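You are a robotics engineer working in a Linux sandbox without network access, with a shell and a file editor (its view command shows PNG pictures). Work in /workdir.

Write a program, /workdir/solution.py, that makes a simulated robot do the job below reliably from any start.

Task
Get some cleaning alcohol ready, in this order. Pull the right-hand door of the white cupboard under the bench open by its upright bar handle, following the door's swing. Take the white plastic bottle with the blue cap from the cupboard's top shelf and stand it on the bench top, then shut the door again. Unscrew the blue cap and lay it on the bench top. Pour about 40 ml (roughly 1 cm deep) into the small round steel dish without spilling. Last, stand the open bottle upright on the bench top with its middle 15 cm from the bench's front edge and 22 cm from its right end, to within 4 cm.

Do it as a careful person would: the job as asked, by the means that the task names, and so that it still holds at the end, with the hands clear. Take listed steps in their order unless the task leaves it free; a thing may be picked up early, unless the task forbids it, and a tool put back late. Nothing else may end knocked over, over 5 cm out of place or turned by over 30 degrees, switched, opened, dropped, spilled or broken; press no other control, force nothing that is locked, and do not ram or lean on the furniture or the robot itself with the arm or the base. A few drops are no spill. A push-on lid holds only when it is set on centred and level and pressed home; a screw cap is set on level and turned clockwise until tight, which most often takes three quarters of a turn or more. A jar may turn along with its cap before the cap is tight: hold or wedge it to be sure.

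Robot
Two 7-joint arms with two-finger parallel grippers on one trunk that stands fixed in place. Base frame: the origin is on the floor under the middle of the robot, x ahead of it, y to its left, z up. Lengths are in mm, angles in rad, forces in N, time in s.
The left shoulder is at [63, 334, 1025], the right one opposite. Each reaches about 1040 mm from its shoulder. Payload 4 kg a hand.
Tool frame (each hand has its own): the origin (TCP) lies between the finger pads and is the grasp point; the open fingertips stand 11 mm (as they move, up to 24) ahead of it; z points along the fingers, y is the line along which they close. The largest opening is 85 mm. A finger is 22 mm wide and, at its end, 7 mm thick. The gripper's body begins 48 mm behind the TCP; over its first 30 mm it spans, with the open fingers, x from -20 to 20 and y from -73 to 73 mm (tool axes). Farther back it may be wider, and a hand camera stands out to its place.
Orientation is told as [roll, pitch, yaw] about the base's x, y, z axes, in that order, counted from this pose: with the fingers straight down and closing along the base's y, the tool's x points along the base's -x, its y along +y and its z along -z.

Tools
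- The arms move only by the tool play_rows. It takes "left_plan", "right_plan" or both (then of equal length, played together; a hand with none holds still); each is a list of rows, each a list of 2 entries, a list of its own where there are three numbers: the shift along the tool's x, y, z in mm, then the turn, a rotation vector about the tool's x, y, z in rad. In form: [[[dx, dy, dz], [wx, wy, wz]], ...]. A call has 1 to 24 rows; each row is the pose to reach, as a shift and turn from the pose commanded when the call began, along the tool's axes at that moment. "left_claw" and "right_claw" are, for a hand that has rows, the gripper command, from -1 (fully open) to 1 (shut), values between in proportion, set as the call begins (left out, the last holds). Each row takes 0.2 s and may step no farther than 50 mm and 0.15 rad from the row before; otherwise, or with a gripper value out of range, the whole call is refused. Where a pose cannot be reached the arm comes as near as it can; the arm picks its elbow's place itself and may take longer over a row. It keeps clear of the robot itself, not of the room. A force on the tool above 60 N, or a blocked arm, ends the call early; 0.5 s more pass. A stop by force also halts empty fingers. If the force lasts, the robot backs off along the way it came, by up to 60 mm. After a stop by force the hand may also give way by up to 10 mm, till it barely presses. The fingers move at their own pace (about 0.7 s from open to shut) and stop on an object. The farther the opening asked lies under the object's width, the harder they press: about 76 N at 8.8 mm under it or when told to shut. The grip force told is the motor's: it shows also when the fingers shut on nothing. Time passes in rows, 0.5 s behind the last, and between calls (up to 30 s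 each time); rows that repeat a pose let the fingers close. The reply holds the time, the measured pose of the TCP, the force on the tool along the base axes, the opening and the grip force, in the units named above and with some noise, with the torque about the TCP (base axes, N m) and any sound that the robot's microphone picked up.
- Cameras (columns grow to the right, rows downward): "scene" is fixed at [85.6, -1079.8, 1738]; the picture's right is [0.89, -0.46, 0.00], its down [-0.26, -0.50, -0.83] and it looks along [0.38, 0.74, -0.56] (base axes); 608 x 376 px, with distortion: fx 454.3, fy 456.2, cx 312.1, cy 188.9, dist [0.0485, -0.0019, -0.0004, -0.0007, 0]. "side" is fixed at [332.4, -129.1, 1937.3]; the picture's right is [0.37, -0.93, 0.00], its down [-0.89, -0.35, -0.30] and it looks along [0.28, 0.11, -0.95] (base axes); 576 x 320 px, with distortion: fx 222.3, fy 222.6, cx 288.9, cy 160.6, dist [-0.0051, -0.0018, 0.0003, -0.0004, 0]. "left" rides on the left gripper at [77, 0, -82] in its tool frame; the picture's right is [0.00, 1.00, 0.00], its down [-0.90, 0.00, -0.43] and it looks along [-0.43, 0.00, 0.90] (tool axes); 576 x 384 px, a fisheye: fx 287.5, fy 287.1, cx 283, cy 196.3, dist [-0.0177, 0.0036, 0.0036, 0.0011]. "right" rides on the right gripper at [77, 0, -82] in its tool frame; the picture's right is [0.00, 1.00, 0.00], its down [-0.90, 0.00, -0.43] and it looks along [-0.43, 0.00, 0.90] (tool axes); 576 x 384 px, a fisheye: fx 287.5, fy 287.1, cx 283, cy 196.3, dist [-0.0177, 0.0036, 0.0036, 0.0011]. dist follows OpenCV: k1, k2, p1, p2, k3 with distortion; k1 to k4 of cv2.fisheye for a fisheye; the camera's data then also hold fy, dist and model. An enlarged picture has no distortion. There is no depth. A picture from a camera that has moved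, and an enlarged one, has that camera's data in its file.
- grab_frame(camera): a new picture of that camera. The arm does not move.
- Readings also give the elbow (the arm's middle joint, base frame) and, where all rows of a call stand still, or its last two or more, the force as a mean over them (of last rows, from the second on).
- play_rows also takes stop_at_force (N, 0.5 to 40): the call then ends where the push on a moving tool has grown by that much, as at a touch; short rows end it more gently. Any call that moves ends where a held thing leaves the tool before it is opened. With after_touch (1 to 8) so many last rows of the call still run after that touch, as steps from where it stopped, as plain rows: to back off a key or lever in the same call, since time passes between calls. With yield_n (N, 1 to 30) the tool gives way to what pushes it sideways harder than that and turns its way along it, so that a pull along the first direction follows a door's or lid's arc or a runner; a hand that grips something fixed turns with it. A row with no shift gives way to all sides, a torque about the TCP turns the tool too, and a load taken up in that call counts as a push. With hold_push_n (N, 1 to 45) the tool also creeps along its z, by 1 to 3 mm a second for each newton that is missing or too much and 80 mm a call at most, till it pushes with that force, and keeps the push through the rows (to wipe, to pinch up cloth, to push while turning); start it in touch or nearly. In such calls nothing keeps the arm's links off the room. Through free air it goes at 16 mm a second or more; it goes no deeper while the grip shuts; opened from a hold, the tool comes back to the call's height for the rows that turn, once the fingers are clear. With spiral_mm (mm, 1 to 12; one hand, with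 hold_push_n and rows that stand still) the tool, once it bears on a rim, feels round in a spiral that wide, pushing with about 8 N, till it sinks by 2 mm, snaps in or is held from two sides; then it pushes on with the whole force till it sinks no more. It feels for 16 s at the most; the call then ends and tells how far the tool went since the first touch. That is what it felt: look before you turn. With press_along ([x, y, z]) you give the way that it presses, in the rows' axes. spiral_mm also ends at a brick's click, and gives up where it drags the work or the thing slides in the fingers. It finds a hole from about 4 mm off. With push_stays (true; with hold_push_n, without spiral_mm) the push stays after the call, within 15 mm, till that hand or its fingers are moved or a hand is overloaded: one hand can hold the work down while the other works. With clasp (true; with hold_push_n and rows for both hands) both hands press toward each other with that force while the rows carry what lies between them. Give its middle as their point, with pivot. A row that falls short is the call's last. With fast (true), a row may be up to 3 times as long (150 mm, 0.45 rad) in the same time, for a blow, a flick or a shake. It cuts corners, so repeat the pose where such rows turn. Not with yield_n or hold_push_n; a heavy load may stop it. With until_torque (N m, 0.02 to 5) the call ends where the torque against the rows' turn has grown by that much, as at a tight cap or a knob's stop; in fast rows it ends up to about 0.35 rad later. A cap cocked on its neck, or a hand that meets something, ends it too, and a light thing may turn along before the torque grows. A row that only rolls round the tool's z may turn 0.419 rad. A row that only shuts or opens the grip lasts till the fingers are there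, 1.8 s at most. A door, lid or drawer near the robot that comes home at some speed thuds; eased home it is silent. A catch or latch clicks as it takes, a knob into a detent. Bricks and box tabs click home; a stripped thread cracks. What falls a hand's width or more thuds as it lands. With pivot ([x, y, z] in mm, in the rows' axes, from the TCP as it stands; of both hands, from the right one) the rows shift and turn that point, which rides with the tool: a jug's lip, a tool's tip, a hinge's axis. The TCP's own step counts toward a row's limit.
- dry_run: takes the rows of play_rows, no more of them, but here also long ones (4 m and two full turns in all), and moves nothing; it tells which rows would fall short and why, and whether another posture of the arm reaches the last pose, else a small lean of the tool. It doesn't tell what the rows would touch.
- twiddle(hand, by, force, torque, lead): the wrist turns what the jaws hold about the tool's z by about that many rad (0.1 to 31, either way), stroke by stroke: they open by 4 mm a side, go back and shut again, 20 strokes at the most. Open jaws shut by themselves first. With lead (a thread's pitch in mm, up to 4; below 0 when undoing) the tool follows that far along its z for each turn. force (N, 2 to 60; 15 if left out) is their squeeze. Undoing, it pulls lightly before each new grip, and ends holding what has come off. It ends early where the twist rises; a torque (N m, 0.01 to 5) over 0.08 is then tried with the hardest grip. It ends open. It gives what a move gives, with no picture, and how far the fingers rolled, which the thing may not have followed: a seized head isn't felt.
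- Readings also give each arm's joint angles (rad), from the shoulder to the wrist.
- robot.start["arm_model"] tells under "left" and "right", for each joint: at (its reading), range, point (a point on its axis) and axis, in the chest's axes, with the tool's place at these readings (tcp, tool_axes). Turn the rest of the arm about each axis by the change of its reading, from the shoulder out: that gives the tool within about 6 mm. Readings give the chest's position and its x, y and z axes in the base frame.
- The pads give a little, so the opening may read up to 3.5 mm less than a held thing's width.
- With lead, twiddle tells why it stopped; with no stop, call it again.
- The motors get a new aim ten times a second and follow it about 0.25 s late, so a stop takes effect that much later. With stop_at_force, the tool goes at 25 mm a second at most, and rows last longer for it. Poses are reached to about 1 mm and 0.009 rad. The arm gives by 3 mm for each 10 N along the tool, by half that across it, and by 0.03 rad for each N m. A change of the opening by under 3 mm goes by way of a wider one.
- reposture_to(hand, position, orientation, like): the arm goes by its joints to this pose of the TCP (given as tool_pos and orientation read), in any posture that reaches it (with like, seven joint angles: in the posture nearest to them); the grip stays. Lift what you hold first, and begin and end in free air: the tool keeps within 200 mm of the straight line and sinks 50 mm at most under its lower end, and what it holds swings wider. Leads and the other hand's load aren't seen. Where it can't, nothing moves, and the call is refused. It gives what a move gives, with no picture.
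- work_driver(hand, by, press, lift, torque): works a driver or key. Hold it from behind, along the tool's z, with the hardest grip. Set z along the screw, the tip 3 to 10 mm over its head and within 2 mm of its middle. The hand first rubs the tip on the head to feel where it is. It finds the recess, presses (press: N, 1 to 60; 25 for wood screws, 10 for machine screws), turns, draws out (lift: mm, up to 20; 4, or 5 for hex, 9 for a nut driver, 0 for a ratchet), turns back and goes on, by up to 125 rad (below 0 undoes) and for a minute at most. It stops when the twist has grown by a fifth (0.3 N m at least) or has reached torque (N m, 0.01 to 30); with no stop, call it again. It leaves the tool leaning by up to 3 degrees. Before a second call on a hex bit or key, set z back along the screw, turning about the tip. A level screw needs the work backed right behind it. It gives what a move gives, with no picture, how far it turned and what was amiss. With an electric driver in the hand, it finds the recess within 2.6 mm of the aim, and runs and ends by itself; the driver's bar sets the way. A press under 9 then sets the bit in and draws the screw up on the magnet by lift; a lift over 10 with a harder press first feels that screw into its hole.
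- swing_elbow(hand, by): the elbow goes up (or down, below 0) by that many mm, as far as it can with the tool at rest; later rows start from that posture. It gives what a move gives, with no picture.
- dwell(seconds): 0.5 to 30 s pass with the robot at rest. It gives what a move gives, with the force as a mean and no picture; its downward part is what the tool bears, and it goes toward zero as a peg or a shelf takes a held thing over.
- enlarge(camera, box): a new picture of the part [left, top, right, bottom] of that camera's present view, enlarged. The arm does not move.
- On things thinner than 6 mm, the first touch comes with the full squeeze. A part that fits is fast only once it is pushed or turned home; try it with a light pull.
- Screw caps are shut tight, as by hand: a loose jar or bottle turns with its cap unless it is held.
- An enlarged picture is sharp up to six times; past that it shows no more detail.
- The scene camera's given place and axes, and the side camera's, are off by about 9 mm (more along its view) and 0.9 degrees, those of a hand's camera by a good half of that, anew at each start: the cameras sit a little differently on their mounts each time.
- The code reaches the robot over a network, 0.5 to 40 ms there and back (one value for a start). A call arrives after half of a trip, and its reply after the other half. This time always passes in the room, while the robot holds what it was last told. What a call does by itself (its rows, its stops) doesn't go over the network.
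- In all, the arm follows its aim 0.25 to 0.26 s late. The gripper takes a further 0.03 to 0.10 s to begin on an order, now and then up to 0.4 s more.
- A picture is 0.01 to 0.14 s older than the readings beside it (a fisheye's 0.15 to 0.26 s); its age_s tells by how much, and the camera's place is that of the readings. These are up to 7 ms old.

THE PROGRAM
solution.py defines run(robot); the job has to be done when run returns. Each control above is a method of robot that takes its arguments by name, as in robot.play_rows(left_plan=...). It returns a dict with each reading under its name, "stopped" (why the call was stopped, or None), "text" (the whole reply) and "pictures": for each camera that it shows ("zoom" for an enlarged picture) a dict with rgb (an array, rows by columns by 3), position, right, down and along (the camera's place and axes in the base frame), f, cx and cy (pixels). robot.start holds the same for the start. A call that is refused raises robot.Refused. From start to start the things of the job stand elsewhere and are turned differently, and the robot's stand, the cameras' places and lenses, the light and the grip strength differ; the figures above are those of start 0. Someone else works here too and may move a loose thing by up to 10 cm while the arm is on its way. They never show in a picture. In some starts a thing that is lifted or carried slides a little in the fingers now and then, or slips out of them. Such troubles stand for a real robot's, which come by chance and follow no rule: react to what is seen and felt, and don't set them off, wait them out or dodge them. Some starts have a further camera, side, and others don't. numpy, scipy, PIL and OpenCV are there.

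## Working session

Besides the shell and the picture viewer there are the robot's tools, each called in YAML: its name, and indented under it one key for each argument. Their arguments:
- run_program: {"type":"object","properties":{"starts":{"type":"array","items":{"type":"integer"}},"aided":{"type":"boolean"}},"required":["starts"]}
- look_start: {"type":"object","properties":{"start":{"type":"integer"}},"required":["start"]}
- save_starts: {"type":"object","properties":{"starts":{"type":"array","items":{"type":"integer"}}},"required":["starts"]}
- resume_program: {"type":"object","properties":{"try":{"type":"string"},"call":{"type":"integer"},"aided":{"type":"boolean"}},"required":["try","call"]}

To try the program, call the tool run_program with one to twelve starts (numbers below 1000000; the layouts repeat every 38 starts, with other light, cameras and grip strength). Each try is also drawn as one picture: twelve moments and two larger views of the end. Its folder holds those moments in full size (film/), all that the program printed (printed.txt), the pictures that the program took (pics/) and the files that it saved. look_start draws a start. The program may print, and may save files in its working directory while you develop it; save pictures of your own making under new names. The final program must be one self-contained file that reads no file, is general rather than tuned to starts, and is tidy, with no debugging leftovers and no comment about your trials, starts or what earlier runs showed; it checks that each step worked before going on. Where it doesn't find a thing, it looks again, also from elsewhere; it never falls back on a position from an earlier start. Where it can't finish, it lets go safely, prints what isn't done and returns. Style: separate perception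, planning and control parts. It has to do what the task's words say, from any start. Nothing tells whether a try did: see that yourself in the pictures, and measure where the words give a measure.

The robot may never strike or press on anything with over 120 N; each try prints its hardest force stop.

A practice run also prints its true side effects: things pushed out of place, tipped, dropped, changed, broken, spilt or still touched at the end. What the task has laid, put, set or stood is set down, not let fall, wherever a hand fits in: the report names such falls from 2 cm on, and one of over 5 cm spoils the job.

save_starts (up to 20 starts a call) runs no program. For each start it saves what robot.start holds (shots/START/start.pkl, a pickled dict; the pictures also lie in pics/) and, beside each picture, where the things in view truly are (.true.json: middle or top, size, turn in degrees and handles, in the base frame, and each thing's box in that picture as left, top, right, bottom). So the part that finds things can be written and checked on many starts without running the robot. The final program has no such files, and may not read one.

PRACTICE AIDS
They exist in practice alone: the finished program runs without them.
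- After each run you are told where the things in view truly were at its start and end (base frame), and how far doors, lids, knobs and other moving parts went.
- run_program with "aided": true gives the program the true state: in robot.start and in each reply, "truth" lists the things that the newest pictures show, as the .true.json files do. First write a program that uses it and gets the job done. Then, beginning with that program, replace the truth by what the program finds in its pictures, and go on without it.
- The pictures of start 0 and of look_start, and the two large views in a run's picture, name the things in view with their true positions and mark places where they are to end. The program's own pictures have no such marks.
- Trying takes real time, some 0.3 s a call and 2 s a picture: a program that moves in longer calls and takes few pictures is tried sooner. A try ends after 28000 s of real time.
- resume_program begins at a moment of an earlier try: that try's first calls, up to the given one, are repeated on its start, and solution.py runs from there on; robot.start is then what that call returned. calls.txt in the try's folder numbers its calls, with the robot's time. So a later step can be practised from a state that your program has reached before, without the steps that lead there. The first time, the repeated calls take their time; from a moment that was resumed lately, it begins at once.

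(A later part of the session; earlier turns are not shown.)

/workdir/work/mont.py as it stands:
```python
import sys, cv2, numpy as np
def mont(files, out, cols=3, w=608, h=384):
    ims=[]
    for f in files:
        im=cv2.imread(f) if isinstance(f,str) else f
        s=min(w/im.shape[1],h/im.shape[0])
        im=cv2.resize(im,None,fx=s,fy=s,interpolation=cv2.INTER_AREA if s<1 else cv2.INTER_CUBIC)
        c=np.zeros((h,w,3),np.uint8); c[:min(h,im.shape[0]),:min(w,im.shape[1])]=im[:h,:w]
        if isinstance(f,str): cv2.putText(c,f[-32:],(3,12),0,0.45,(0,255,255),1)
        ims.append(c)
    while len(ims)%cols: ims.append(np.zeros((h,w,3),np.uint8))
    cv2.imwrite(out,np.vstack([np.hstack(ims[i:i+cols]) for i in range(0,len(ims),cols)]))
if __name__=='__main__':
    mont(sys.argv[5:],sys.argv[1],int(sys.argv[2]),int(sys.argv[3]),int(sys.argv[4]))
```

```bash
cd /workdir; cat work/src/35_bottle.py work/src/38_dose.py work/src/40_planning.py
```

```text
def blueness(view):
    """For each pixel: about 0 for white, 0.4 for the bench top and 1 for the cap."""
    red, green, blue = np.moveaxis(view.balanced(0.7), 2, 0)
    return np.clip(np.minimum(blue - red, 2 * (blue - green)), 0, 1)


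def marks(rings, bearings, slope=0.0):
    """Points on the bottle: radius, height, bearing (0 faces the camera, 1 is on the outline) and the wall's slope."""
    return np.array([(*ring, bearing, slope) for ring, bearing in product(rings, bearings)])


class BottleFit:
    """Judges poses of the bottle by how well its edges and its colours show in one view."""

    RING, RING_THICKNESS = (13.2, RING_HEIGHT), 1.5
    WALLS = np.vstack([marks([(BOTTLE_RADIUS, height) for height in range(10, 96, 17)], (-1, 1)),
                       marks([(22.6, 107), (20, 112), (17.5, 117), (15, 122)], (-1, 1), -0.5)])
    RIMS = marks([(24.5, 1.5), (BOTTLE_RADIUS, 90.7)], np.linspace(-0.65, 0.65, 8))  # of the foot and the label
    WHITE = marks([(16, 120), (21, 110), (26, 85), (26, 50), (26, 15)], (-0.45, 0.45))
    CAP_WALLS = marks([(14.8, height) for height in range(138, 151, 3)], (-1, 1))
    CAP_RIM = marks([(14.7, 135.7)], np.linspace(-0.5, 0.5, 6))

    def __init__(self, view, capped):
        self.view, self.capped = view, capped
        self.colour, self.blue = blur(view.colour, 0.8), blueness(view)
        self.blue_nearby = cv2.dilate(np.nan_to_num(3 * self.blue - 1.5 * capped), np.ones((5, 5)))

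    def locate(self, feet, marks):
        """The marks on each of the poses: their points, and the directions round and up the bottle there."""
        radius, height, bearing, slope = marks.T
        x, y, z = np.einsum("nij,ni->jn", feet[:, :3, :3], self.view.position - feet[:, :3, 3])[..., None]
        outline = np.arccos(np.clip((radius + slope * (z - height)) / np.hypot(x, y), -0.5, 0.5))
        angle, axis = np.arctan2(y, x) + bearing * outline, feet[:, None, :3, 2]
        outward = np.dstack([np.cos(angle), np.sin(angle)]) @ feet[:, :3, :2].swapaxes(1, 2)
        points = feet[:, None, :3, 3] + radius[:, None] * outward + height[:, None] * axis
        return points, np.cross(axis, outward), np.sign(bearing)[:, None] * (axis + slope[:, None] * outward)

    def likeness(self, feet, tolerance):
        def values(image, marks):
            return self.view.sample(image, self.locate(feet, marks)[0])

        def steps(image, marks, upright=False, offset=0.0):
            """The image's change across each mark's edge: upwards at a rim, inwards at a wall."""
            points, around, upward = self.locate(feet, marks)
            rays = points - self.view.position
            across, span = unit(np.cross(upward if upright else around, rays)), tolerance + norm(rays)[..., None] / 300
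            return np.subtract(*(self.view.sample(image, points + (offset + side) * across) for side in (span, -span)))

        reach = 1.1 if self.capped else 1.5
        blue_edges = [steps(self.blue, marks([self.RING], np.linspace(-reach, reach, 20)), offset=-self.RING_THICKNESS)]
        if self.capped:
            blue_edges += [steps(self.blue, self.CAP_WALLS, upright=True), steps(self.blue, self.CAP_RIM)]
        else:
            blue_edges += [-steps(self.blue, marks([self.RING], np.linspace(-0.7, 0.7, 8)), offset=self.RING_THICKNESS)]
        blue_edges = np.tanh(np.nan_to_num(np.hstack(blue_edges)) / 0.6)
        rims = norm(np.nan_to_num(steps(self.colour, self.RIMS)).reshape(len(feet), 2, -1, 3).mean(2))
        walls = np.nan_to_num(norm(steps(self.colour, self.WALLS, upright=True)), nan=0.4)
        edges = 0.5 * blue_edges.mean(1) + 0.15 * (rims / (rims + 0.3)).mean(1) + 0.35 * (walls / (walls + 0.6)).mean(1)
        blue = values(self.blue_nearby, marks([(CAP_RADIUS, 143) if self.capped else self.RING], np.linspace(-0.6, 0.6, 7)))
        white = np.nan_to_num(1.6 - 4 * values(self.blue, self.WHITE), nan=0.8)
        return edges * np.nan_to_num(blue).clip(0, 1).mean(1) * np.minimum(1.25 * white.clip(0, 1).mean(1), 1)

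    def search(self, feet_of, ranges, cost_of=lambda values: 0, chains=40):
        """The values of the best pose, and its score: sought on a grid, then ever closer round its best points."""
        def scores_of(values, scale):
            return np.hstack([self.likeness(feet_of(part), 1.8 * scale) - cost_of(part)
                              for part in np.array_split(values, 1 + len(values) // 5000)])

        grid, spacing = np.array(list(product(*ranges))), np.array([ticks[1] - ticks[0] for ticks in ranges])
        best, random = grid[np.argsort(-scores_of(grid, 1))[:chains]], np.random.default_rng(0)
        for scale in 0.85 ** np.arange(18):
            trials = best + random.normal(0, 0.5 * scale * spacing, (14, *best.shape))
            trials[0] = best
            scores = scores_of(np.vstack(trials), scale ** 1.5).reshape(-1, chains)
            best = trials[scores.argmax(0), np.arange(chains)]
        return best[scores.max(0).argmax()], scores.max()


def find_standing_bottle(view, bench, level, capped):
    """The place of the bottle where it stands upright on the shelf or the bench top; or None."""
    def feet_of(values):
        feet = np.tile(shift(z=level), (len(values), 1, 1))
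        feet[:, :2, 3] = values
        return bench @ feet

    ranges = np.arange(10, 420, 4.0), np.arange(10, 1000 if level > BENCH_UNDERSIDE else 450, 4.0)
    place, score = BottleFit(view, capped).search(feet_of, ranges)
    return apply(bench, (*place, level)) if score > 0.34 else None


def find_held_bottle(view, tool, load, capped):
    """The bottle's foot in the tool frame, where it may have slid and turned between the pads since `load`; or None."""
    ring, gripped = apply(load, [RING_HEIGHT * UP, grasp_height(load) * UP])

    def loads_of(values):
        slips = np.tile(np.eye(4), (len(values), 1, 1))
        slips[:, :3, :3] = Rotation.from_rotvec(values[:, 3:] * (0, DEG, 0)).as_matrix()
        slips[:, :3, 3] = ring + values[:, :3]
        return slips @ shift(*-ring) @ load

    def cost_of(values):
        off_axis = norm((invert(loads_of(values)) @ (*gripped, 1))[:, :2])
        return 0.01 * np.log1p((off_axis / 6) ** 2)

    ranges = np.arange(-60, 40, 3.0), np.arange(-3, 4, 3.0), np.arange(-32, 41, 4.0), np.arange(-24, 25, 6.0)
    slip, score = BottleFit(view, capped).search(lambda values: tool @ loads_of(values), ranges, cost_of)
    slip[1] = 0  # the fingers keep the bottle midway between them, whatever the picture says
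    if score < 0.25:
        return None
    return loads_of(slip[None])[0] if norm(slip[:3]) > 3 else load


def shows_cap(view, foot):
    """Whether the bottle in that pose has the cap on its neck."""
    neck = lattice(foot, np.arange(-6, 7, 3), np.arange(-6, 7, 3), BOTTLE_HEIGHT - 5)
    return np.nan_to_num(view.sample(blueness(view), neck)).mean() > 0.65


def find_cap(view, near):
    """The cap's place on the bench top, as a spot of its size that is bluer than all round it; or None."""
    cell = 2.0
    ticks = np.arange(-300, 301, cell)
    points = lattice(shift(*near[:2]), ticks, ticks, BENCH_TOP + 0.7 * CAP_HEIGHT)
    colour = blur(view.sample(view.colour, points), 1.5)
    inside, outside = (circles(colour, (CAP_RADIUS + change) / cell, 12) for change in (-6, 8))
    red, green, blue = np.moveaxis(np.nan_to_num(inside - outside), -1, 0)
    score = np.sort(np.minimum(blue - red, 3 * (blue - green)), 0)[2:7].mean(0) - norm((points - near)[..., :2]) / 1000
    place = points[np.unravel_index(blur(score, 2).argmax(), score.shape)]
    return np.r_[place[:2], BENCH_TOP] if score.max() > 0.4 else None


class Scales:
    """Tells how much has run out of the bottle, from noisy weighings at growing tilts."""

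    NEWTONS_PER_ML = 0.79 * 9.81e-3
    ML_PER_RADIAN = 518.0  # what runs out as the bottle is tipped on from where it begins to pour

    def __init__(self):
        self.weighings = []

    def note(self, tilt, seconds, upward_force):
        self.weighings.append((tilt, seconds, upward_force / self.NEWTONS_PER_ML))

    def fit(self):
        """The tilt at which pouring began, and the reading before that."""
        tilts, seconds, readings = np.array(self.weighings).T
        onsets = np.linspace(tilts[0], tilts[-1], 500)
        tares = readings - self.ML_PER_RADIAN * np.maximum(tilts - onsets[:, None], 0)
        tare = np.average(tares, axis=1, weights=seconds)
        best = np.argmin((tares - tare[:, None]) ** 2 @ seconds)
        return onsets[best], tare[best]

    def poured(self):
        return self.ML_PER_RADIAN * (self.weighings[-1][0] - self.fit()[0])

    def confirmed(self, upward_force):
        """The amount poured, unless a last weighing with the bottle raised again belies it."""
        weighed = upward_force / self.NEWTONS_PER_ML - self.fit()[1]
        return self.poured() if abs(weighed - self.poured()) < 13 else max(weighed, 0.0)


# ======================================================================================
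# Planning: arms, obstacles, postures and routes
# ======================================================================================

class ArmModel:
    """Kinematics and a sphere hull of one arm. Joint angles come as stacks, one row a posture."""

    # Spheres along the links: between which joints, how far along, and the radius.
    LINKS = [(1, 3, 0.25, 70), (1, 3, 0.45, 65), (1, 3, 0.65, 65), (1, 3, 0.82, 72), (1, 3, 1, 88),
             (3, 5, 0.25, 68), (3, 5, 0.5, 58), (3, 5, 0.75, 62), (3, 5, 1, 76), (5, 6, 0.35, 58), (5, 6, 0.7, 52)]
    BOTTLE = np.array([(0, 0, 20, 30), (0, 0, 56, 27), (0, 0, 92, 27), (0, 0, 136, 16)], float)

    def __init__(self, model, chest):
        self.reference = np.array(model["at"])
        self.low, self.high = np.array(model["range"]).T
        self.points = apply(chest, model["point"])
        self.axes = unit(np.array(model["axis"])) @ chest[:3, :3].T
        tool = shift(*model["tcp"])
        tool[:3, :3] = np.array(model["tool_axes"]).T
        self.tool = chest @ tool
        self.skew = np.array([np.cross(np.eye(3), axis) for axis in self.axes])
        self.shoulder = self.points[1]

    def forward(self, joints):
        """Tool poses, and a point on and the direction of each joint's axis."""
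        change = (joints - self.reference)[:, :, None, None]
        turns = np.eye(3) + np.sin(change) * self.skew + (1 - np.cos(change)) * (self.skew @ self.skew)
        points, axes = np.empty((2, len(joints), 7, 3))
        rotation, offset = np.eye(3), np.zeros(3)
        for i in range(7):
            points[:, i] = rotation @ self.points[i] + offset
            axes[:, i] = rotation @ self.axes[i]
            rotation = rotation @ turns[:, i]
            offset = points[:, i] - rotation @ self.points[i]
        motion = np.tile(np.eye(4), (len(joints), 1, 1))
        motion[:, :3, :3], motion[:, :3, 3] = rotation, offset
        return motion @ self.tool, points, axes

    def solve(self, joints, targets, rounds):
        """Move to the targets by least joint motion, as the arm itself does in rows.

        Returns the joints, whether each target was reached, and the distance from a singularity.
        """
        for remaining in range(rounds, -1, -1):
            tool, points, axes = self.forward(joints)
            twist = np.cross(tool[:, :3, :3], targets[:, :3, :3], axis=1).sum(2) / 2
            facing = np.sum(tool[:, :3, :3] * targets[:, :3, :3], axis=(1, 2)) > 1
            twist[~facing] /= norm(twist[~facing])[:, None] + 1e-9
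            error = np.hstack([(targets[:, :3, 3] - tool[:, :3, 3]) / 300, twist])
            jacobian = np.dstack([np.cross(axes, tool[:, None, :3, 3] - points) / 300, axes])
            square = jacobian.swapaxes(1, 2) @ jacobian
            if remaining:
                step = (jacobian @ np.linalg.solve(square + 1e-3 * np.eye(6), error[..., None]))[..., 0]
                joints = joints + step / np.maximum(1, np.abs(step).max(1) / 0.6)[:, None]
        return joints, norm(error) < 0.01, np.sqrt(np.abs(np.linalg.eigvalsh(square)[:, 0]))

    def joint_room(self, joints):
        return np.minimum(joints - self.low, self.high - joints).min(1)

    def hull(self, joints, opening, load=None):
        """Centres and radii of spheres round the arm (generously), the hand and a held bottle."""
        tool, points, _ = self.forward(joints)
        hand = [(0, 0, -95, 43), (0, 0, -140, 45), (80, 0, -92, 28), (-48, 0, -105, 26)]
        for side in (-1, 1):
            hand += [(55, 25 * side, -160, 30), (0, side * (opening / 2 + 3), 6, 13),
                     (0, side * (opening / 2 + 9), -22, 16), (0, side * (opening / 4 + 29), -60, 26)]
        parts = [(tool, np.array(hand))]
        if load is not None:
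            parts.append((tool @ load, self.BOTTLE))
        centres = [np.stack([points[:, a] + share * (points[:, b] - points[:, a]) for a, b, share, _ in self.LINKS], 1)]
        centres += [spheres[:, :3] @ pose[:, :3, :3].swapaxes(1, 2) + pose[:, None, :3, 3] for pose, spheres in parts]
        radii = [[link[3] for link in self.LINKS]] + [spheres[:, 3] for _, spheres in parts]
        return np.hstack(centres), np.hstack(radii)


@dataclass
class ArmState:
    """An arm as it is expected to stand later."""
    model: ArmModel
    joints: np.ndarray
    aim: np.ndarray
    width: float
    load: np.ndarray


@dataclass
class Stop:
    """A tool pose on a stroke, with the state of things on the straight way to it."""
    pose: np.ndarray
    opening: float = 85.0
    load: np.ndarray = None  # the held bottle's foot in the tool frame
    door: float = None  # the door's angle where it differs from the present one
    ignore: tuple = ()  # obstacles that are meant to be touched or passed closely


@dataclass
class Stroke:
    """One way of doing a step: a hand and the straight moves that it makes."""
    hand: str
    stops: list
    cost: float = 0.0
    details: object = None
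    start: np.ndarray = None  # the posture to begin in; None if the hand goes straight there from where it is
    end: np.ndarray = None  # the posture that it ends in
    margin: float = 0.0  # 1 is ample room to obstacles, joint limits and singularities; 0 is none

    @property
    def poses(self):
        return [stop.pose for stop in self.stops]


def of_hand(strokes, hand):
    return [stroke for stroke in strokes if stroke.hand == hand]


def best_first(strokes):
    feasible = [stroke for stroke in strokes if stroke.margin > 0]
    return sorted(feasible, key=lambda stroke: stroke.cost - stroke.margin + 0.06 / stroke.margin)


class Planner:
    """Chooses among strokes, and finds routes through free air between postures."""

    STAND = [Box(np.eye(4), (-115, -465, 700), (172, 465, 745)),  # plate
             Box(np.eye(4), (-115, -120, 0), (130, 120, 700)),  # column
             Box(np.eye(4), (-105, -35, 745), (-35, 35, 1400)),  # mast
             Box(np.eye(4), (-140, -85, 1370), (40, 85, 1580))]  # head

    def __init__(self, arms, room):
        self.arms, self.room = arms, room
        self.random = np.random.default_rng(0)

    def clearance(self, hand, joints, stop):
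        """Least distance of each posture from the room, the stand and the other arm."""
        model, second = self.arms[hand].model, self.arms[other(hand)]
        centres, radii = model.hull(joints, stop.opening, stop.load)
        links = len(model.LINKS)
        free = np.full(centres.shape[:2], np.inf)
        for name, box in self.room.obstacles(stop.door) + [("stand", box) for box in self.STAND]:
            if name != "bottle" or all(holder.load is None for holder in (stop, *self.arms.values())):
                part = np.s_[:, :links + 2] if name in stop.ignore else np.s_[:]
                free[part] = np.minimum(free[part], box.distance(centres[part]))
        for arm, first in ((model, 6), (second.model, 0)):
            base = Box(shift(*arm.shoulder), (0, 0, -300), (0, 0, 0))
            free[:, first:] = np.minimum(free, base.distance(centres) - 75)[:, first:]
        others, sizes = second.model.hull(second.joints[None], second.width, second.load)
        apart = distance_matrix(centres.reshape(-1, 3), others[0]).reshape(*free.shape, len(sizes)) - sizes - 10
        if "other hand" in stop.ignore:
            apart[:, links:, links:] = np.inf
        return (np.minimum(free, apart.min(2)) - radii).min(1)

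    def postures(self, hand, targets, tries):
        """Distinct postures that reach the targets, found from random seeds, and the target of each."""
        model = self.arms[hand].model
        index = np.repeat(np.arange(len(targets)), tries)
        seeds = self.random.uniform(model.low, model.high, (len(index), 7))
        seeds[::3] = self.arms[hand].joints + self.random.normal(0, 0.4, seeds[::3].shape)
        seeds[::tries] = self.arms[hand].joints
        joints, reached, _ = model.solve(seeds, targets[index], 25)
        joints, index = ((joints + np.pi) % (2 * np.pi) - np.pi)[reached], index[reached]
        distinct = np.unique(np.c_[index, np.round(joints / 0.4)], axis=0, return_index=True)[1]
        return joints[distinct], index[distinct]

    def follow(self, strokes, starts, index, before):
        """Play one hand's like-shaped strokes through from the given postures and tool poses."""
        hand = strokes[0].hand
        model = self.arms[hand].model
        margins, joints = np.ones(len(starts)), starts.copy()
        for stops in zip(*(stroke.stops for stroke in strokes)):
            after, loads = np.array([stop.pose for stop in stops]), np.array([stop.load for stop in stops])
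            for poses in between(before, after, 35, 0.15):
                live = np.flatnonzero(margins > 0)
                if not len(live):
                    return []
                stop = stops[0] if stops[0].load is None else replace(stops[0], load=loads[index[live]])
                joints[live], reached, agility = model.solve(joints[live], poses[index[live]], 3)
                margins[live] = np.minimum.reduce([
                    margins[live], reached, self.clearance(hand, joints[live], stop) / 20,
                    (model.joint_room(joints[live]) - 0.04) / 0.3, (agility - 0.04) / 0.1])
            before = after
        travel = 0.03 * norm(starts - self.arms[hand].joints)
        return [replace(strokes[number], start=start, end=end, margin=margin, cost=strokes[number].cost + cost)
                for number, start, end, margin, cost in zip(index, starts, joints, margins, travel) if margin > 0]

    def rank(self, strokes, tries=48):
        """The strokes that are feasible from some posture, with that posture, the best first."""
        ranked = []
        for hand in HANDS:
            own = of_hand(strokes, hand)
            if own:
                firsts = np.array([stroke.poses[0] for stroke in own])
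                ranked += self.follow(own, *self.postures(hand, firsts, tries), firsts)
        return best_first(ranked)

    def onward(self, strokes):
        """Those of one hand's strokes that it can go straight on to, the best first."""
        if not strokes:
            return []
        arm, count = self.arms[strokes[0].hand], len(strokes)
        feasible = self.follow(strokes, np.tile(arm.joints, (count, 1)), np.arange(count), np.tile(arm.aim, (count, 1, 1)))
        return best_first(replace(stroke, start=None) for stroke in feasible)

    def with_sequel(self, ranked, sequel, tries=30):
        """Those ranked strokes after which `sequel(planner, hand)` finds a way on, judged together with it."""
        kept = []
        for stroke in best_first(stroke for hand in HANDS for stroke in of_hand(ranked, hand)[:tries]):
            last = stroke.stops[-1]
            later = ArmState(self.arms[stroke.hand].model, stroke.end, last.pose, last.opening, last.load)
            for following in sequel(Planner({**self.arms, stroke.hand: later}, self.room), stroke.hand)[:1]:
                kept.append(replace(stroke, margin=min(stroke.margin, following.margin),
                                    cost=stroke.cost + following.cost))
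            if kept and kept[-1].margin > 0.7 * stroke.margin:
                break
        return best_first(kept)

    def route(self, hand, goal, upright):
        """Postures that lead from the present one to `goal` by clear straight lines in joint space; or None.

        A held bottle gets room to slide in the fingers on the way, and is kept about `upright` if asked.
        """
        arm = self.arms[hand]
        model, start, ends = arm.model, arm.joints, np.array([arm.joints, goal])
        loads = [None] if arm.load is None else [arm.load, arm.load @ shift(z=-40)]

        def room(joints):
            return np.min([self.clearance(hand, joints, Stop(arm.aim, arm.width, load)) for load in loads], axis=0)

        room_at_ends = room(ends)

        def is_clear(joints):
            apart = np.abs(joints[:, None] - ends).max(2)
            clear = room(joints) > np.minimum((room_at_ends - 3 + 40 * apart).min(1), 30)
            if upright and arm.load is not None:
                clear &= (model.forward(joints)[0] @ arm.load)[:, 2, 2] > np.cos(30 * DEG)
            return clear

        def grow(tree, towards):
            nearest = min(tree, key=lambda branch: norm(branch[-1] - towards))
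            steps = spaced(nearest[-1], towards, 0.04)
            clear = int(np.cumprod(is_clear(steps)).sum())
            if clear:
                tree.append(nearest + [steps[clear - 1 if clear == len(steps) else clear // 2]])
            return clear == len(steps)

        forth, back = [[start]], [[goal]]
        for attempt in range(300):
            first, second = (forth, back) if attempt % 2 else (back, forth)
            if grow(second, first[-1][-1]):
                break
            near = start + self.random.random() * (goal - start) + self.random.normal(0, 0.4 + attempt / 150, 7)
            grow(second, np.clip(near, model.low + 0.15, model.high - 0.15))
        else:
            return None
        corners = forth[-1] + back[-1][-2::-1]
        rest = np.vstack([spaced(a, b, 0.2) for a, b in zip(corners, corners[1:])])
        route = [start]
        while len(rest):
            last = next((i for i in range(len(rest) - 1, 0, -1) if is_clear(spaced(route[-1], rest[i], 0.04)).all()), 0)
            route.append(rest[last])
            rest = rest[last + 1:]
        return route
```

```bash
cd /workdir; cat work/src/45_strokes.py work/src/50_control.py
```

```text
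# ======================================================================================
# Planning: the ways in which each step may be done
# ======================================================================================

HANDLE_GRASP = 4.0  # of the grasp point short of the bar's middle
CAP_GRASP = 24.0  # of the grasp point above the cap's foot
HIGHEST_GRASP = 85.0  # of the grasp point above the bottle's foot; beyond it the pads are near the shoulder
CARRY_HEIGHT = 55.0  # of the bottle's foot above the bench top
TILT_DRY, TILT_MOST = 58 * DEG, 93 * DEG  # nothing runs out at the first; the second is never passed
BESIDE_HAND = ("other hand",)


def degrees(*values):
    return np.array(values) * DEG


def lookout_strokes(hand, heading):
    """A high view ahead, taken before anything is known of the room."""
    place = (380, 280 if hand == "left" else -280, 1400)
    return [Stroke(hand, [Stop(pointing(place, heading, dip))], cost=dip) for dip in degrees(45, 55, 65)]


def parking_strokes(hand):
    side = 1 if hand == "left" else -1
    return [Stroke(hand, [Stop(pointing((250, side * 620, 1280), side * heading, 80 * DEG, roll))])
            for heading, roll in product(degrees(30, 60, 90), degrees(0, 180))]


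def backing_strokes(planner, hand):
    """Draw the empty hand straight back from whatever it is close to, the farther the better."""
    arm, passed = planner.arms[hand], ("handle", "top", *SIZES, *BESIDE_HAND)
    return planner.onward([Stroke(hand, [Stop(arm.aim @ shift(z=-distance), arm.width, ignore=passed)], cost=-distance)
                           for distance in (75, 40)])


def viewing_strokes(hands, target, bearing, roll=0.0):
    """Views of a point on the bench, preferably steep, near and along `bearing`."""
    strokes = []
    for hand, swerve, dip, distance in product(hands, degrees(0, 30, -30, 60, -60), degrees(65, 48, 32), (340, 450, 600)):
        eye = pointing(target, bearing + swerve, dip, roll) @ shift(z=-distance)
        cost = 0.4 * abs(swerve) - 0.7 * dip + distance / 500
        strokes.append(Stroke(hand, [Stop(eye @ turn(y=15 * DEG) @ shift(-77, 0, 82))], cost))
    return strokes


def peering_strokes(planner):
    """Views of the top shelf from the cupboard's opening, preferably with the nearer arm."""
    bench = planner.room.bench
    return [Stroke(hand, [Stop(bench @ pointing(place, heading, dip)) for place in ((30, 210, 690), (30, 210, 620))],
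                   cost=0.5 * abs(heading) + dip + reach(arm, apply(bench, (200, 210, 0))) / 150)
            for (hand, arm), heading, dip in product(planner.arms.items(), degrees(-30, -15, 0, 15), degrees(15, 22, 30))]


def door_strokes(room, end):
    """Close on the handle, carry it round the hinge to the angle `end`, and draw back."""
    strokes = []
    angles = np.r_[room.door, spaced(room.door, end, 3 * DEG)]
    for hand, roll, dip, heading, drift in product(HANDS, degrees(0, 180), degrees(10, 30, 42, 52),
                                                   degrees(-30, -15, 0, 15, 30, 45), (0, -0.45, -0.8)):
        stops = [Stop(room.door_frame(angle) @ pointing(HANDLE, heading + drift * (angle - min(angles)), dip, roll)
                      @ shift(z=-HANDLE_GRASP), HANDLE_WIDTH, door=angle, ignore=("handle",)) for angle in angles]
        first, last = replace(stops[0], opening=40), replace(stops[-1], opening=35)
        strokes.append(Stroke(hand, [replace(first, pose=first.pose @ shift(z=-70)), first, *stops[1:],
                                     replace(last, pose=last.pose @ shift(z=-60))]))
    return strokes


def taking_strokes(planner):
    """Come up to the standing bottle by stages, close on it from the side and raise it a little."""
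    foot, strokes = planner.room.places["bottle"], []
    heights, dips, rises = ((66,), degrees(10), (120, 0)) if on_bench(foot) else ((56, 68), degrees(12, 20, 28), (0,))
    for hand, height, dip, heading in product(HANDS, heights, dips, headings_about(planner)):
        grasp = pointing(foot + height * UP, heading, dip) @ shift(z=-3)
        stages = [Stop(shift(z=rise) @ grasp @ shift(z=-75)) for rise in rises]
        stages += [Stop(grasp @ shift(z=-short), ignore=("bottle",)) for short in (35, 0)]
        raised = Stop(shift(z=15) @ grasp, 2 * BOTTLE_RADIUS, invert(grasp) @ shift(*foot),
                      ignore=("shelf", "stock", "top"))
        strokes.append(Stroke(hand, [*stages, raised], cost=0.5 * dip + height / 80))
    return planner.rank(strokes, tries=24)


def holding(arm, foot, heading, lean=np.eye(4), ignore=()):
    """The stop at which the held bottle has its foot there, the fingers pointing along `heading` before the lean."""
    tool = invert(arm.load)
    pose = shift(*foot) @ lean @ turn(z=heading - heading_of(tool[:3, 2])) @ tool
    return Stop(pose, 2 * BOTTLE_RADIUS, arm.load, ignore=ignore)


def righted(arm):
    """The held bottle upright at carrying height, above where the hand is now."""
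    return holding(arm, (*arm.aim[:2, 3], BENCH_TOP + CARRY_HEIGHT), heading_of(arm.aim[:3, 2]), ignore=("top", "dish", "cap"))


def headings_about(planner):
    return heading_of(planner.room.bench[:3, 0]) + degrees(*range(-72, 73, 12))


def leaving_strokes(planner, hand):
    """Bring the held bottle from the shelf to the cupboard's opening."""
    arm, bench = planner.arms[hand], planner.room.bench
    raised = Stop(shift(z=40) @ arm.aim, arm.width, arm.load, ignore=("shelf", "stock"))
    return planner.onward([
        Stroke(hand, [raised, holding(arm, apply(bench, (depth, across, 620)), heading_of(arm.aim[:3, 2]) + swerve)],
               cost=depth / 400)
        for depth, across, swerve in product((60, 110), (190, 235), degrees(0, -20, 20))])


def free_spots(room, thing, room_for_hand):
    """Points of the bench top where a thing may be set down, and how cramped each one is."""
    spots = room.bare
    cramped = np.maximum(120 - apply(invert(room.bench), spots)[:, :2].min(1), 0) / 130
    neighbours = {**room.places, "bottle": apply(room.bench, GOAL)} if thing == "cap" else room.places
    for name, place in neighbours.items():
        if name != thing:
            cramped += np.maximum(SIZES[name][0] + room_for_hand - norm(spots - place), 0) / 20
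    return spots, cramped


def reach(arm, points):
    return norm((points - arm.model.shoulder)[..., :2])


def spread_out(spots, costs, count):
    """The cheapest spots that lie well apart, each with its cost."""
    chosen = []
    for number in np.argsort(costs):
        if len(chosen) < count and all(norm(spots[number] - spot) > 55 for spot, _ in chosen):
            chosen.append((spots[number], costs[number]))
    return chosen


def working_spots(planner, holder):
    """Spots where one hand can hold the bottle from the side and the other come at it from above."""
    spots, cramped = free_spots(planner.room, "bottle", 95)
    from_side, from_above = (reach(planner.arms[hand], spots) for hand in (holder, other(holder)))
    strain = np.maximum(np.abs(from_side - 780) - 90, 0) + np.maximum(np.abs(from_above - 540) - 50, 0)
    return spread_out(spots, cramped + strain / 200, 3)


def nearby_spots(planner, hand):
    spots, cramped = free_spots(planner.room, "bottle", 70)
    return spread_out(spots, cramped + 1 + norm(spots - planner.arms[hand].aim[:3, 3]) / 200, 6)


def standing_strokes(planner, hand, spots):
    """Stand the held bottle on one of the spots and draw the open hand back."""
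    arm, strokes = planner.arms[hand], []
    for (spot, cost), heading in product(spots, headings_about(planner)):
        down = holding(arm, spot, heading, ignore=("top",))
        strokes.append(Stroke(hand, [holding(arm, spot + CARRY_HEIGHT * UP, heading), down, Stop(down.pose),
                                     Stop(down.pose @ shift(z=-75))], cost, details=(spot, heading)))
    return strokes


def going_on(planner, strokes):
    """Those strokes that the hand can go straight on to, keeping the bottle upright."""
    return planner.onward([replace(stroke, stops=[righted(planner.arms[stroke.hand]), *stroke.stops])
                           for stroke in strokes])


def resting_strokes(planner, hand):
    """Stand the held bottle where it can be taken again, if possible after a straight carry."""
    spots = [spot for holder in HANDS for spot in working_spots(planner, holder)]
    straight = on_bench(planner.arms[hand].aim[:3, 3]) and going_on(
        planner, standing_strokes(planner, hand, spots + nearby_spots(planner, hand)))
    return straight or planner.rank(standing_strokes(planner, hand, spots), tries=12)


def placing_strokes(planner, hand):
    """Stand the held bottle on its goal, or as near to it as the dish allows."""
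    offsets = [(0, 0)] + [22 * np.array([np.cos(angle), np.sin(angle)]) for angle in degrees(*range(0, 360, 60))]
    spots = [(apply(planner.room.bench @ shift(*offset), GOAL), norm(offset) / 40) for offset in offsets]
    return going_on(planner, standing_strokes(planner, hand, spots))


def offering_strokes(planner, hand):
    """Hold the bottle just off the bench, leaning towards the other arm as far as that needs."""
    arm, strokes = planner.arms[hand], []
    for (spot, cost), heading, tilt in product(working_spots(planner, hand), headings_about(planner), degrees(0, 8, 16, 24)):
        lean = leaning(heading_of(planner.arms[other(hand)].model.shoulder - spot), tilt)
        if reach(planner.arms[other(hand)], spot) < 610 + 480 * np.sin(tilt):
            offered = holding(arm, spot + (8 + BOTTLE_RADIUS * tilt) * UP, heading, lean, ignore=("top",))
            strokes.append(Stroke(hand, [holding(arm, spot + CARRY_HEIGHT * UP, heading), offered], cost + 0.5 * tilt))
    return planner.with_sequel(going_on(planner, strokes), uncapping_strokes, tries=12)


def uncapping_strokes(planner, holder):
    """Close on the cap of the held bottle from above, with room to roll a quarter turn and to lift it off."""
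    arm, strokes = planner.arms[holder], []
    for heading in heading_of(invert(arm.load)[:3, 2]) + degrees(90, -90):
        grasp = arm.aim @ arm.load @ pointing((0, 0, CAP_SEAT + CAP_GRASP), heading, 90 * DEG)
        rolled = grasp @ turn(z=-95 * DEG)
        poses = [grasp @ shift(z=-50), grasp, rolled, rolled @ shift(z=-50)]
        strokes.append(Stroke(other(holder), [Stop(pose, 55, ignore=BESIDE_HAND) for pose in poses]))
    return planner.rank(strokes)


def over_cap(arm, place, heading, tilt):
    """Tool pose that has a cap on the bench between its fingertips, leaning towards the shoulder."""
    lean = leaning(heading_of(arm.model.shoulder - place), tilt)
    return shift(*place + CAP_RADIUS * np.sin(tilt) * UP) @ lean @ pointing((0, 0, CAP_GRASP), heading, 90 * DEG)


def cap_strokes(planner, hands, spots):
    """Come down on one of the spots with or for the cap, and go up again."""
    strokes = []
    for hand, (spot, cost), heading, tilt in product(hands, spots, degrees(*range(0, 360, 45)), degrees(0, 12, 24, 36)):
        down = over_cap(planner.arms[hand], spot, heading, tilt)
        strokes.append(Stroke(hand, [Stop(down @ shift(z=-70), 55), Stop(down, 55, ignore=("top", "cap"))], cost + 1.5 * tilt))
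    return strokes


def laying_strokes(planner, hand):
    """Lay the cap down out of the way, if possible after a straight and level carry over the bench."""
    arm, holder = planner.arms[hand], planner.arms[other(hand)]
    spots, cramped = free_spots(planner.room, "cap", 110)
    cramped += np.maximum(130 - norm((spots - holder.aim[:3, 3])[:, :2]), 0) / 20
    strain = np.maximum(np.abs(reach(arm, spots) - 540) - 70, 0) / 90
    costs = cramped + strain ** 2 + norm(spots - arm.aim[:3, 3]) / 2000
    strokes = cap_strokes(planner, [hand], spread_out(spots, costs, 9))
    level = [Stop(shift(z=arm.aim[2, 3] - stroke.poses[0][2, 3]) @ stroke.poses[0], arm.width) for stroke in strokes]
    straight = [Stroke(hand, [first, *stroke.stops], stroke.cost - 0.5) for first, stroke in zip(level, strokes)]
    return best_first(planner.onward(straight) + planner.rank(strokes, tries=9))


def tipped(arm, dish, heading, side, tilt):
    """The stop at which the bottle leans by `tilt` to one `side` of the fingers, its lip just over the dish."""
    lean = leaning(heading + side, tilt)
    ahead = turn(z=heading + side)[:3, 0]
    lip = apply(lean, NECK_RADIUS * ahead + BOTTLE_HEIGHT * UP)
    height = max(DISH_HEIGHT + 36, lip[2] + BOTTLE_RADIUS * np.sin(tilt) + 18 + 42 * np.cos(tilt))
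    return holding(arm, dish - 8 * ahead + height * UP - lip, heading, lean)


def pouring_strokes(planner, hand):
    arm, dish = planner.arms[hand], planner.room.places["dish"]
    return going_on(planner, [
        Stroke(hand, [tipped(arm, dish, heading, side, tilt) for tilt in np.r_[0, 0.5, np.linspace(TILT_DRY, TILT_MOST, 6)]],
               cost=0.4 * abs(abs(side) - 75 * DEG), details=(heading, side))
        for heading, side in product(headings_about(planner), degrees(45, -45, 58, -58, 72, -72))])


# ======================================================================================
# Control
# ======================================================================================

class Refusal(Failure):
    """A call that the robot has refused."""


class Loss(Failure):
    """A held thing has left the fingers."""

    def __init__(self, name, position):
        super().__init__(f"the {name} has slipped out of the hand")
        self.name, self.position = name, position


class Link:
    """The connection to the robot; keeps the newest readings and counts the clicks heard."""

    def __init__(self, robot):
        self.robot = robot
        self.readings = dict(robot.start)
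        self.clicks = 0

    def call(self, name, **arguments):
        try:
            reply = getattr(self.robot, name)(**arguments)
        except self.robot.Refused as refusal:
            raise Refusal(f"{name} was refused: {refusal}") from refusal
        self.readings.update(reply)
        self.clicks += "click" in reply["text"]
        return reply


class Eyes:
    """Takes pictures with the hand cameras."""

    def __init__(self, link, arms):
        self.link, self.arms = link, arms
        self.mounts = {hand: np.eye(4) for hand in HANDS}

    def look(self, hand):
        self.link.call("dwell", seconds=0.5)  # a picture is older than its readings, so the hand must be at rest
        hulls = [arm.model.hull(arm.joints[None], arm.width) for arm in self.arms.values()]
        picture = self.link.call("grab_frame", camera=hand)["pictures"][hand]
        return View(picture, self.mounts[hand], [(centres[0], radii) for centres, radii in hulls])


class Arm:
    """Moves one hand. A move that is stopped, falls short or loses what is held raises Failure."""

    GIVE = np.array([0.15, 0.15, 0.3])  # mm for each newton along the tool's axes

    def __init__(self, link, hand):
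        self.link, self.hand = link, hand
        chest = shift(*link.readings["chest position"])
        chest[:3, :3] = np.array(link.readings["chest axes"]).T
        self.model = ArmModel(link.readings["arm_model"][hand], chest)
        self.aim = self.pose  # the commanded pose, from which rows are counted
        self.held = None  # the name of what the fingers are closed on
        self.held_width = 0.0
        self.load = None  # the held bottle's foot in the tool frame

    def reading(self, name):
        return np.array(self.link.readings[f"{self.hand}_{name}"], float)

    @property
    def pose(self):
        return pose_from_reading(self.reading("tool_pos"), self.reading("orientation"))

    @property
    def joints(self):
        return self.reading("joint angles")

    @property
    def width(self):
        return float(self.reading("width"))

    def check_hold(self):
        if self.held and self.width < self.held_width - 3.5:
            name, self.held, self.load = self.held, None, None
            raise Loss(name, self.pose[:3, 3])

    def play(self, poses, **options):
        """Play one row for each pose; tells whether a touch that was asked for ended them."""
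        for first in range(0, len(poses), 24):
            part = poses[first:first + 24]
            steps = invert(self.aim) @ np.array(part)
            rows = [[step[:3, 3].tolist(), rotation_vector(step).tolist()] for step in steps]
            stopped = self.link.call("play_rows", **{f"{self.hand}_plan": rows}, **options)["stopped"]
            astray = gap(self.pose, part[-1])[0] > 12
            self.aim = self.pose if stopped or astray else part[-1]
            self.check_hold()
            if stopped and "stop_at_force" in options:
                return True
            if stopped or astray:
                raise Failure(stopped or f"the {self.hand} hand fell short")
        return False

    def move(self, *poses, step=25.0, angle_step=0.08, **options):
        """Go straight through the poses; tells whether a touch that was asked for ended the move."""
        rows = [self.aim]
        for pose in poses:
            rows += between(rows[-1], pose, step, angle_step)
        return self.play(rows[1:], **options)

    def carry(self, *poses):
        """Go straight through the poses at a pace that suits an open bottle."""
        self.move(*poses, step=15, angle_step=0.05)

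    def travel(self, route, piece=0.7):
        """Follow a route by the joints, in pieces short enough to stay close to it."""
        for start, end in zip(route, route[1:]):
            for joints in spaced(start, end, piece):
                pose = self.model.forward(joints[None])[0][0]
                try:
                    stopped = self.link.call("reposture_to", hand=self.hand, position=pose[:3, 3].tolist(),
                                             orientation=orientation_of(pose).tolist(), like=joints.tolist())["stopped"]
                except Refusal:
                    if piece < 0.05:
                        raise
                    self.travel([self.joints, joints], piece / 2.5)
                    continue
                self.aim = self.pose if stopped else pose
                self.check_hold()
                if stopped:
                    raise Failure(stopped)

    def open(self, opening=85.0):
        self.held = self.load = None
        if abs(self.width - opening) > 3:
            self.play([self.aim] * 2, **{f"{self.hand}_claw": float(np.clip(1 - 2 * opening / 85, -1, 1))})

    def seize(self, name, width):
        """Close on a thing of that width, and make sure that it is between the fingers."""
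        self.open(width - 7)
        if not width - 3.6 < self.width < width + 4:
            raise Failure(f"the {self.hand} hand closed to {self.width:.0f} mm and not on the {name}")
        self.held, self.held_width = name, self.width

    def unscrew(self):
        """Turn the held cap until it is off its thread."""
        self.held = None
        for _ in range(3):
            told = self.link.call("twiddle", hand=self.hand, by=-12, force=40, lead=-3)["text"]
            self.aim = self.pose
            if "come off" in told:
                self.held = "cap"
                return self.check_hold()
        raise Failure("the cap does not come off")

    def mean_force(self, seconds):
        self.link.call("dwell", seconds=seconds)
        self.check_hold()
        return self.reading("mean force")

    def ease(self):
        """Give way to what the fingers are closed on."""
        for _ in range(3):
            force = self.mean_force(0.5)
            if norm(force) < 3:
                break
            self.move(self.aim @ shift(*force @ self.aim[:3, :3] * self.GIVE))

    def lower_onto(self, pose):
        """Lower what is held to about that pose, until it bears on the bench."""
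        early = self.move(shift(z=9) @ pose, step=5, stop_at_force=5)
        if not early and not self.move(shift(z=-20) @ pose, step=1.5, stop_at_force=3):
            raise Failure(f"the {self.held} met nothing to rest on")
        if self.aim[2, 3] > pose[2, 3] + 20:
            self.move(shift(z=20) @ self.aim, step=5)
            raise Failure(f"the {self.held} met something above the bench top")
```

```bash
cd /workdir; cat work/dev.py work/extra.py work/data.py work/show.sh work/sub.py; ls runs/012_start87 runs/012_start87/pics | head -40
```

```text
# ---- development only ----
import time as _time, json as _json, traceback as _tb
np.set_printoptions(suppress=True, precision=1, linewidth=200)
TRUTH={}; LAST={}; _N=[0]; _T0=_time.time(); REC=[]; SUM=[]; JOB=[None]
_LOG=open('log.txt','w'); _print=print
def print(*a): _print(*a,file=_LOG,flush=True)
def say(*a):
    s=' '.join(map(str,a)); print(s); SUM.append(f'#{_N[0]} '+s)
def _note(r):
    if r.get('pictures'):
        LAST.clear()
        for x in r.get('truth') or []: TRUTH[x['name']]=LAST[x['name']]=x
_call=Link.call
def call(self,name,**a):
    _N[0]+=1
    try: r=_call(self,name,**a)
    except self.robot.Refused as e:
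        _N[0]-=1; print('   #REFUSED',name,str(e)[:150]); raise
    _note(r)
    h=a.get('hand') or ('left' if 'left_plan' in a else 'right' if 'right_plan' in a else None)
    s=f"   #{_N[0]} t={self.readings['t']} [{_time.time()-_T0:.0f}] {name} "
    o={k:(round(v,2) if isinstance(v,float) else v) for k,v in a.items() if k not in('left_plan','right_plan','hand','position','orientation','like')}
    if o: s+=str(o)+' '
    if h and h+'_tool_pos' in r:
        s+=f"{h[0].upper()} {r[h+'_tool_pos']} F{r[h+'_contact_force']} T{r[h+'_ft_torque']} w{r[h+'_width']}/{r[h+'_grip_force']} q{np.array(r[h+'_joint angles']).round(2).tolist()}"
        if 'like' in a: s+=' dq%.2f'%np.abs(np.array(a['like'])-r[h+'_joint angles']).max()
    ex=[l for l in r['text'].split('\n') if (not l.startswith(('t:','left_','right_','chest','left joints','right joints','stops so far','taken')) or (name=='dwell' and 'mean' in l))]
    print(s,' | '.join(ex))
    odd=[l for l in ex if l.strip() and not any(k in l for k in('mean','as much as was asked','fingers rolled','strokes:','come off'))]
    if odd: say('TEXT',' | '.join(odd)[:160])
    if h and norm(np.array(r[h+'_contact_force']))>15: say('FORCE',r[h+'_contact_force'])
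    if 'like' in a and np.abs(np.array(a['like'])-r[h+'_joint angles']).max()>.15: say('DQ')
    if name=='grab_frame':
        j=JOB[0]; REC.append(dict(n=len(REC),call=_N[0],camera=a['camera'],tag=[f.name for f in _tb.extract_stack() if f.name[0]!='<'][-7:-2],truth=dict(LAST),capped=j.capped,door=float(j.room.door),
            arms={h:dict(joints=x.joints.tolist(),width=x.width,pose=x.pose.tolist(),load=None if x.load is None else x.load.tolist()) for h,x in j.arms.items()}))
    return r
Link.call=call
def true_bench():
    d=TRUTH['right bench cupboard door']; a=(TRUTH['repair bench']['yaw']+90)*DEG
    return shift(*d['pivot'][:2],0)@turn(z=a)@shift(-60,-47,0)
def uv(p): return apply(invert(JOB[0].room.bench),p).round().astype(int).tolist()
_begin=Job.begin
def begin(self,r,p):
    print('BEGIN',p,len(r),r and (r[0].hand,round(r[0].margin,2)))
    st,a=_begin(self,r,p)
    if st.margin<.3: say('tight',p,round(st.margin,2))
    return st,a
Job.begin=begin
_init=Job.__init__
def init(self,robot): JOB[0]=self; _init(self,robot)
Job.__init__=init
_fi=Failure.__init__
def fi(self,m): say('FAILURE',m); _fi(self,m)
Failure.__init__=fi
_se=BottleFit.search; SC=[0,0]
def se(*a,**k): r=_se(*a,**k); SC[:]=r[0].copy(),round(float(r[1]),2); return r
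BottleFit.search=se
def _cmp(fn,name,tol):
    def f(*a,**k):
        r=fn(*a,**k); d=LAST.get(name) or TRUTH.get(name); e=None
        if r is not None and d: e=(apply(a[1]@r,(0,0,74))-d['centre'])@a[1][:3,:3] if r.ndim>1 else (r-d['centre'])[:2]
        odd=r is None or (e is not None and norm(e)>tol) or (r.ndim>1 and r is not a[2])
        (say if odd else print)('SEE',fn.__name__,None if r is None else SC[0] if r.ndim>1 else uv(r),'err',e,SC[1] if 'bottle' in name else '',d and d.get('tilt'))
        return r
    return f
find_standing_bottle=_cmp(find_standing_bottle,'alcohol bottle',5); find_held_bottle=_cmp(find_held_bottle,'alcohol bottle',4); find_dish=_cmp(find_dish,'steel dish',6); find_cap=_cmp(find_cap,'lid',6)
_fh=find_handle
def find_handle(*a):
    r=_fh(*a); (say if r is None or norm(r)>4 else print)('SEE handle',r,round(JOB[0].room.door/DEG,1),LAST.get('right bench cupboard door',{}).get('now')); return r
_mb=measure_bench
def measure_bench(v,b):
    r=_mb(v,b)
    if 'repair bench' in TRUTH and 'right bench cupboard door' in TRUTH: D=invert(true_bench())@r; say('BENCH',D[:2,3],round(heading_of(D[:,0])/DEG,2))
    return r
_cf=Scales.confirmed
def cf(s,F): r=_cf(s,F); say('SCALES onset %.1f fit %.1f weighed %.1f'%(s.fit()[0]/DEG,s.poured(),F/s.NEWTONS_PER_ML-s.fit()[1]),[f'{t/DEG:.1f}:{x-s.fit()[1]:.0f}' for t,T,x in s.weighings[1:] if T>20]); return r
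Scales.confirmed=cf
def EXTRA(job): pass
_run=run
def run(robot):
    _note(robot.start)
    try: _run(robot); EXTRA(JOB[0])
    except Exception: say(_tb.format_exc()[-500:])
    j=JOB[0]; say('END t',j.link.readings['t'],'poured',round(j.poured,1),{k:uv(p)[:2] for k,p in j.room.places.items()})
    _json.dump(dict(rec=REC,model=robot.start['arm_model'],mounts={k:m.tolist() for k,m in j.eyes.mounts.items()},bench=None if j.room.bench is None else j.room.bench.tolist()),open('records.json','w'))
    open('summary.txt','w').write('\n'.join(SUM)+'\n'); _LOG.close()
def EXTRA(job):
    if job.capped or 'cap' not in job.room.places or 'bottle' not in job.room.places: return
    for b in degrees(0,50):
        v=job.view_of(job.room.places['bottle'],HANDS,b); find_standing_bottle(v,job.room.bench,BENCH_TOP,False)
    job.seek('cap')
import os; os.environ['OMP_NUM_THREADS']=os.environ['OPENBLAS_NUM_THREADS']='1'
import sys,glob,time,json; sys.path.insert(0,'/workdir/work')
for f in sorted(glob.glob('/workdir/work/src/*.py')): exec(compile(open(f).read(),f,'exec'))
from mont import mont
np.set_printoptions(suppress=True,precision=1,linewidth=200)
class Run:
    def __init__(s,d):
        s.name=os.path.basename(d); D=json.load(open(d+'/records.json')); s.rec=D['rec']; s.D=D
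        F=[f for f in sorted(glob.glob(d+'/pics/*.png'),key=lambda f:int(os.path.basename(f).split('_')[0])) if not os.path.basename(f).startswith('000')]
        for r,f in zip(s.rec,F): r['file']=f
        s.rec=s.rec[:len(F)]; s.T={}
        for r in s.rec[::-1]: s.T.update(r['truth'])
        s.models={h:ArmModel(D['model'][h],shift(0,0,1024.8)) for h in HANDS}
        s.B=np.array(D['bench'])
        if s.T: s.B=shift(*s.T['right bench cupboard door']['pivot'][:2],0)@turn(z=(s.T['repair bench']['yaw']+90)*DEG)@shift(-60,-47,0)
        s.mounts={k:np.array(v) for k,v in (json.load(open(f'/workdir/work/mounts_{s.name}.json')) if os.path.exists(f'/workdir/work/mounts_{s.name}.json') else D['mounts']).items()}; s.dir=d
    def tagged(s,*t): return [r for r in s.rec if any(x in r['tag'] for x in t)]
    def view(s,r,cal=True):
        p=json.load(open(r['file'][:-4]+'.json')); p['rgb']=cv2.imread(r['file'])[:,:,::-1]
        H=[s.models[h].hull(np.array([a['joints']]),a['width']) for h,a in r['arms'].items()]
        return View(p,s.mounts.get(r['camera'],np.eye(4)) if cal else np.eye(4),[(c[0],z) for c,z in H])
    def uv(s,p): return apply(invert(s.B),p)
def runs(*pat): return [Run(d) for p in (pat or sys.argv[1:] or ['011']) for d in sorted(glob.glob(f'/workdir/runs/{p}*'))]
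def berr(B,T):
    if B is None: return None
    D=invert(T)@B; return np.array([D[0,3],D[1,3],np.arctan2(D[1,0],D[0,0])/DEG]).round(1).tolist()
def bgr(v,g=1): return (255*(v.rgb[:,:,::-1]/255)**g*np.where(np.isfinite(v.colour),1,.5)).astype(np.uint8).copy()
def drawfit(v,foot,capped,im=None,col=(0,0,255)):
    im=bgr(v,.8) if im is None else im; B=BottleFit(v,capped)
    for m in (B.RIMS,B.WALLS,marks([B.RING],np.linspace(-1.5,1.5,20)),*([B.CAP_WALLS,B.CAP_RIM] if capped else [])):
        for p in v.project(B.locate(foot[None],m)[0][0]): cv2.circle(im,tuple(p.round().astype(int)),1,col,-1)
    return im
# show.sh run from to
awk -v a=$2 -v b=$3 '{ if (match($0,/^   #[0-9]+ /)) n=substr($0,5,RLENGTH-5)+0; if (n>=a && n<=b) print }' $(ls /workdir/runs/$1/log.txt /workdir/runs/$1/printed.txt 2>/dev/null | head -1) | sed -E "s/ \[[0-9]+\] / /; s/^ +//; s/reposture_to/rp/; s/play_rows/pl/; s/_mean force//g; s/'//g; s/, /,/g" | if [ -z "$4" ]; then sed -E 's/ q\[[^]]*\]//'; else cat; fi | grep -av "seconds: 0.5" | cut -c1-200
def sub(f,*pairs):
    f='/workdir/work/'+(f if '/' in f else 'src/'+f); s=open(f).read()
    for a,b in pairs:
        assert s.count(a)==1,(f,a,s.count(a)); s=s.replace(a,b)
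    open(f,'w').write(s)
runs/012_start87:
calls.txt
film
film.png
log.txt
pics
printed.txt
records.json
solution.py
summary.txt

runs/012_start87/pics:
000_left.json
000_left.png
000_right.json
000_right.png
000_scene.json
000_scene.png
000_side.json
000_side.png
013_left.json
013_left.png
015_right.json
015_right.png
020_left.json
020_left.png
024_left.json
024_left.png
034_left.json
034_left.png
039_left.json
039_left.png
050_right.json
050_right.png
053_right.json
053_right.png
063_right.json
063_right.png
068_right.json
068_right.png
```

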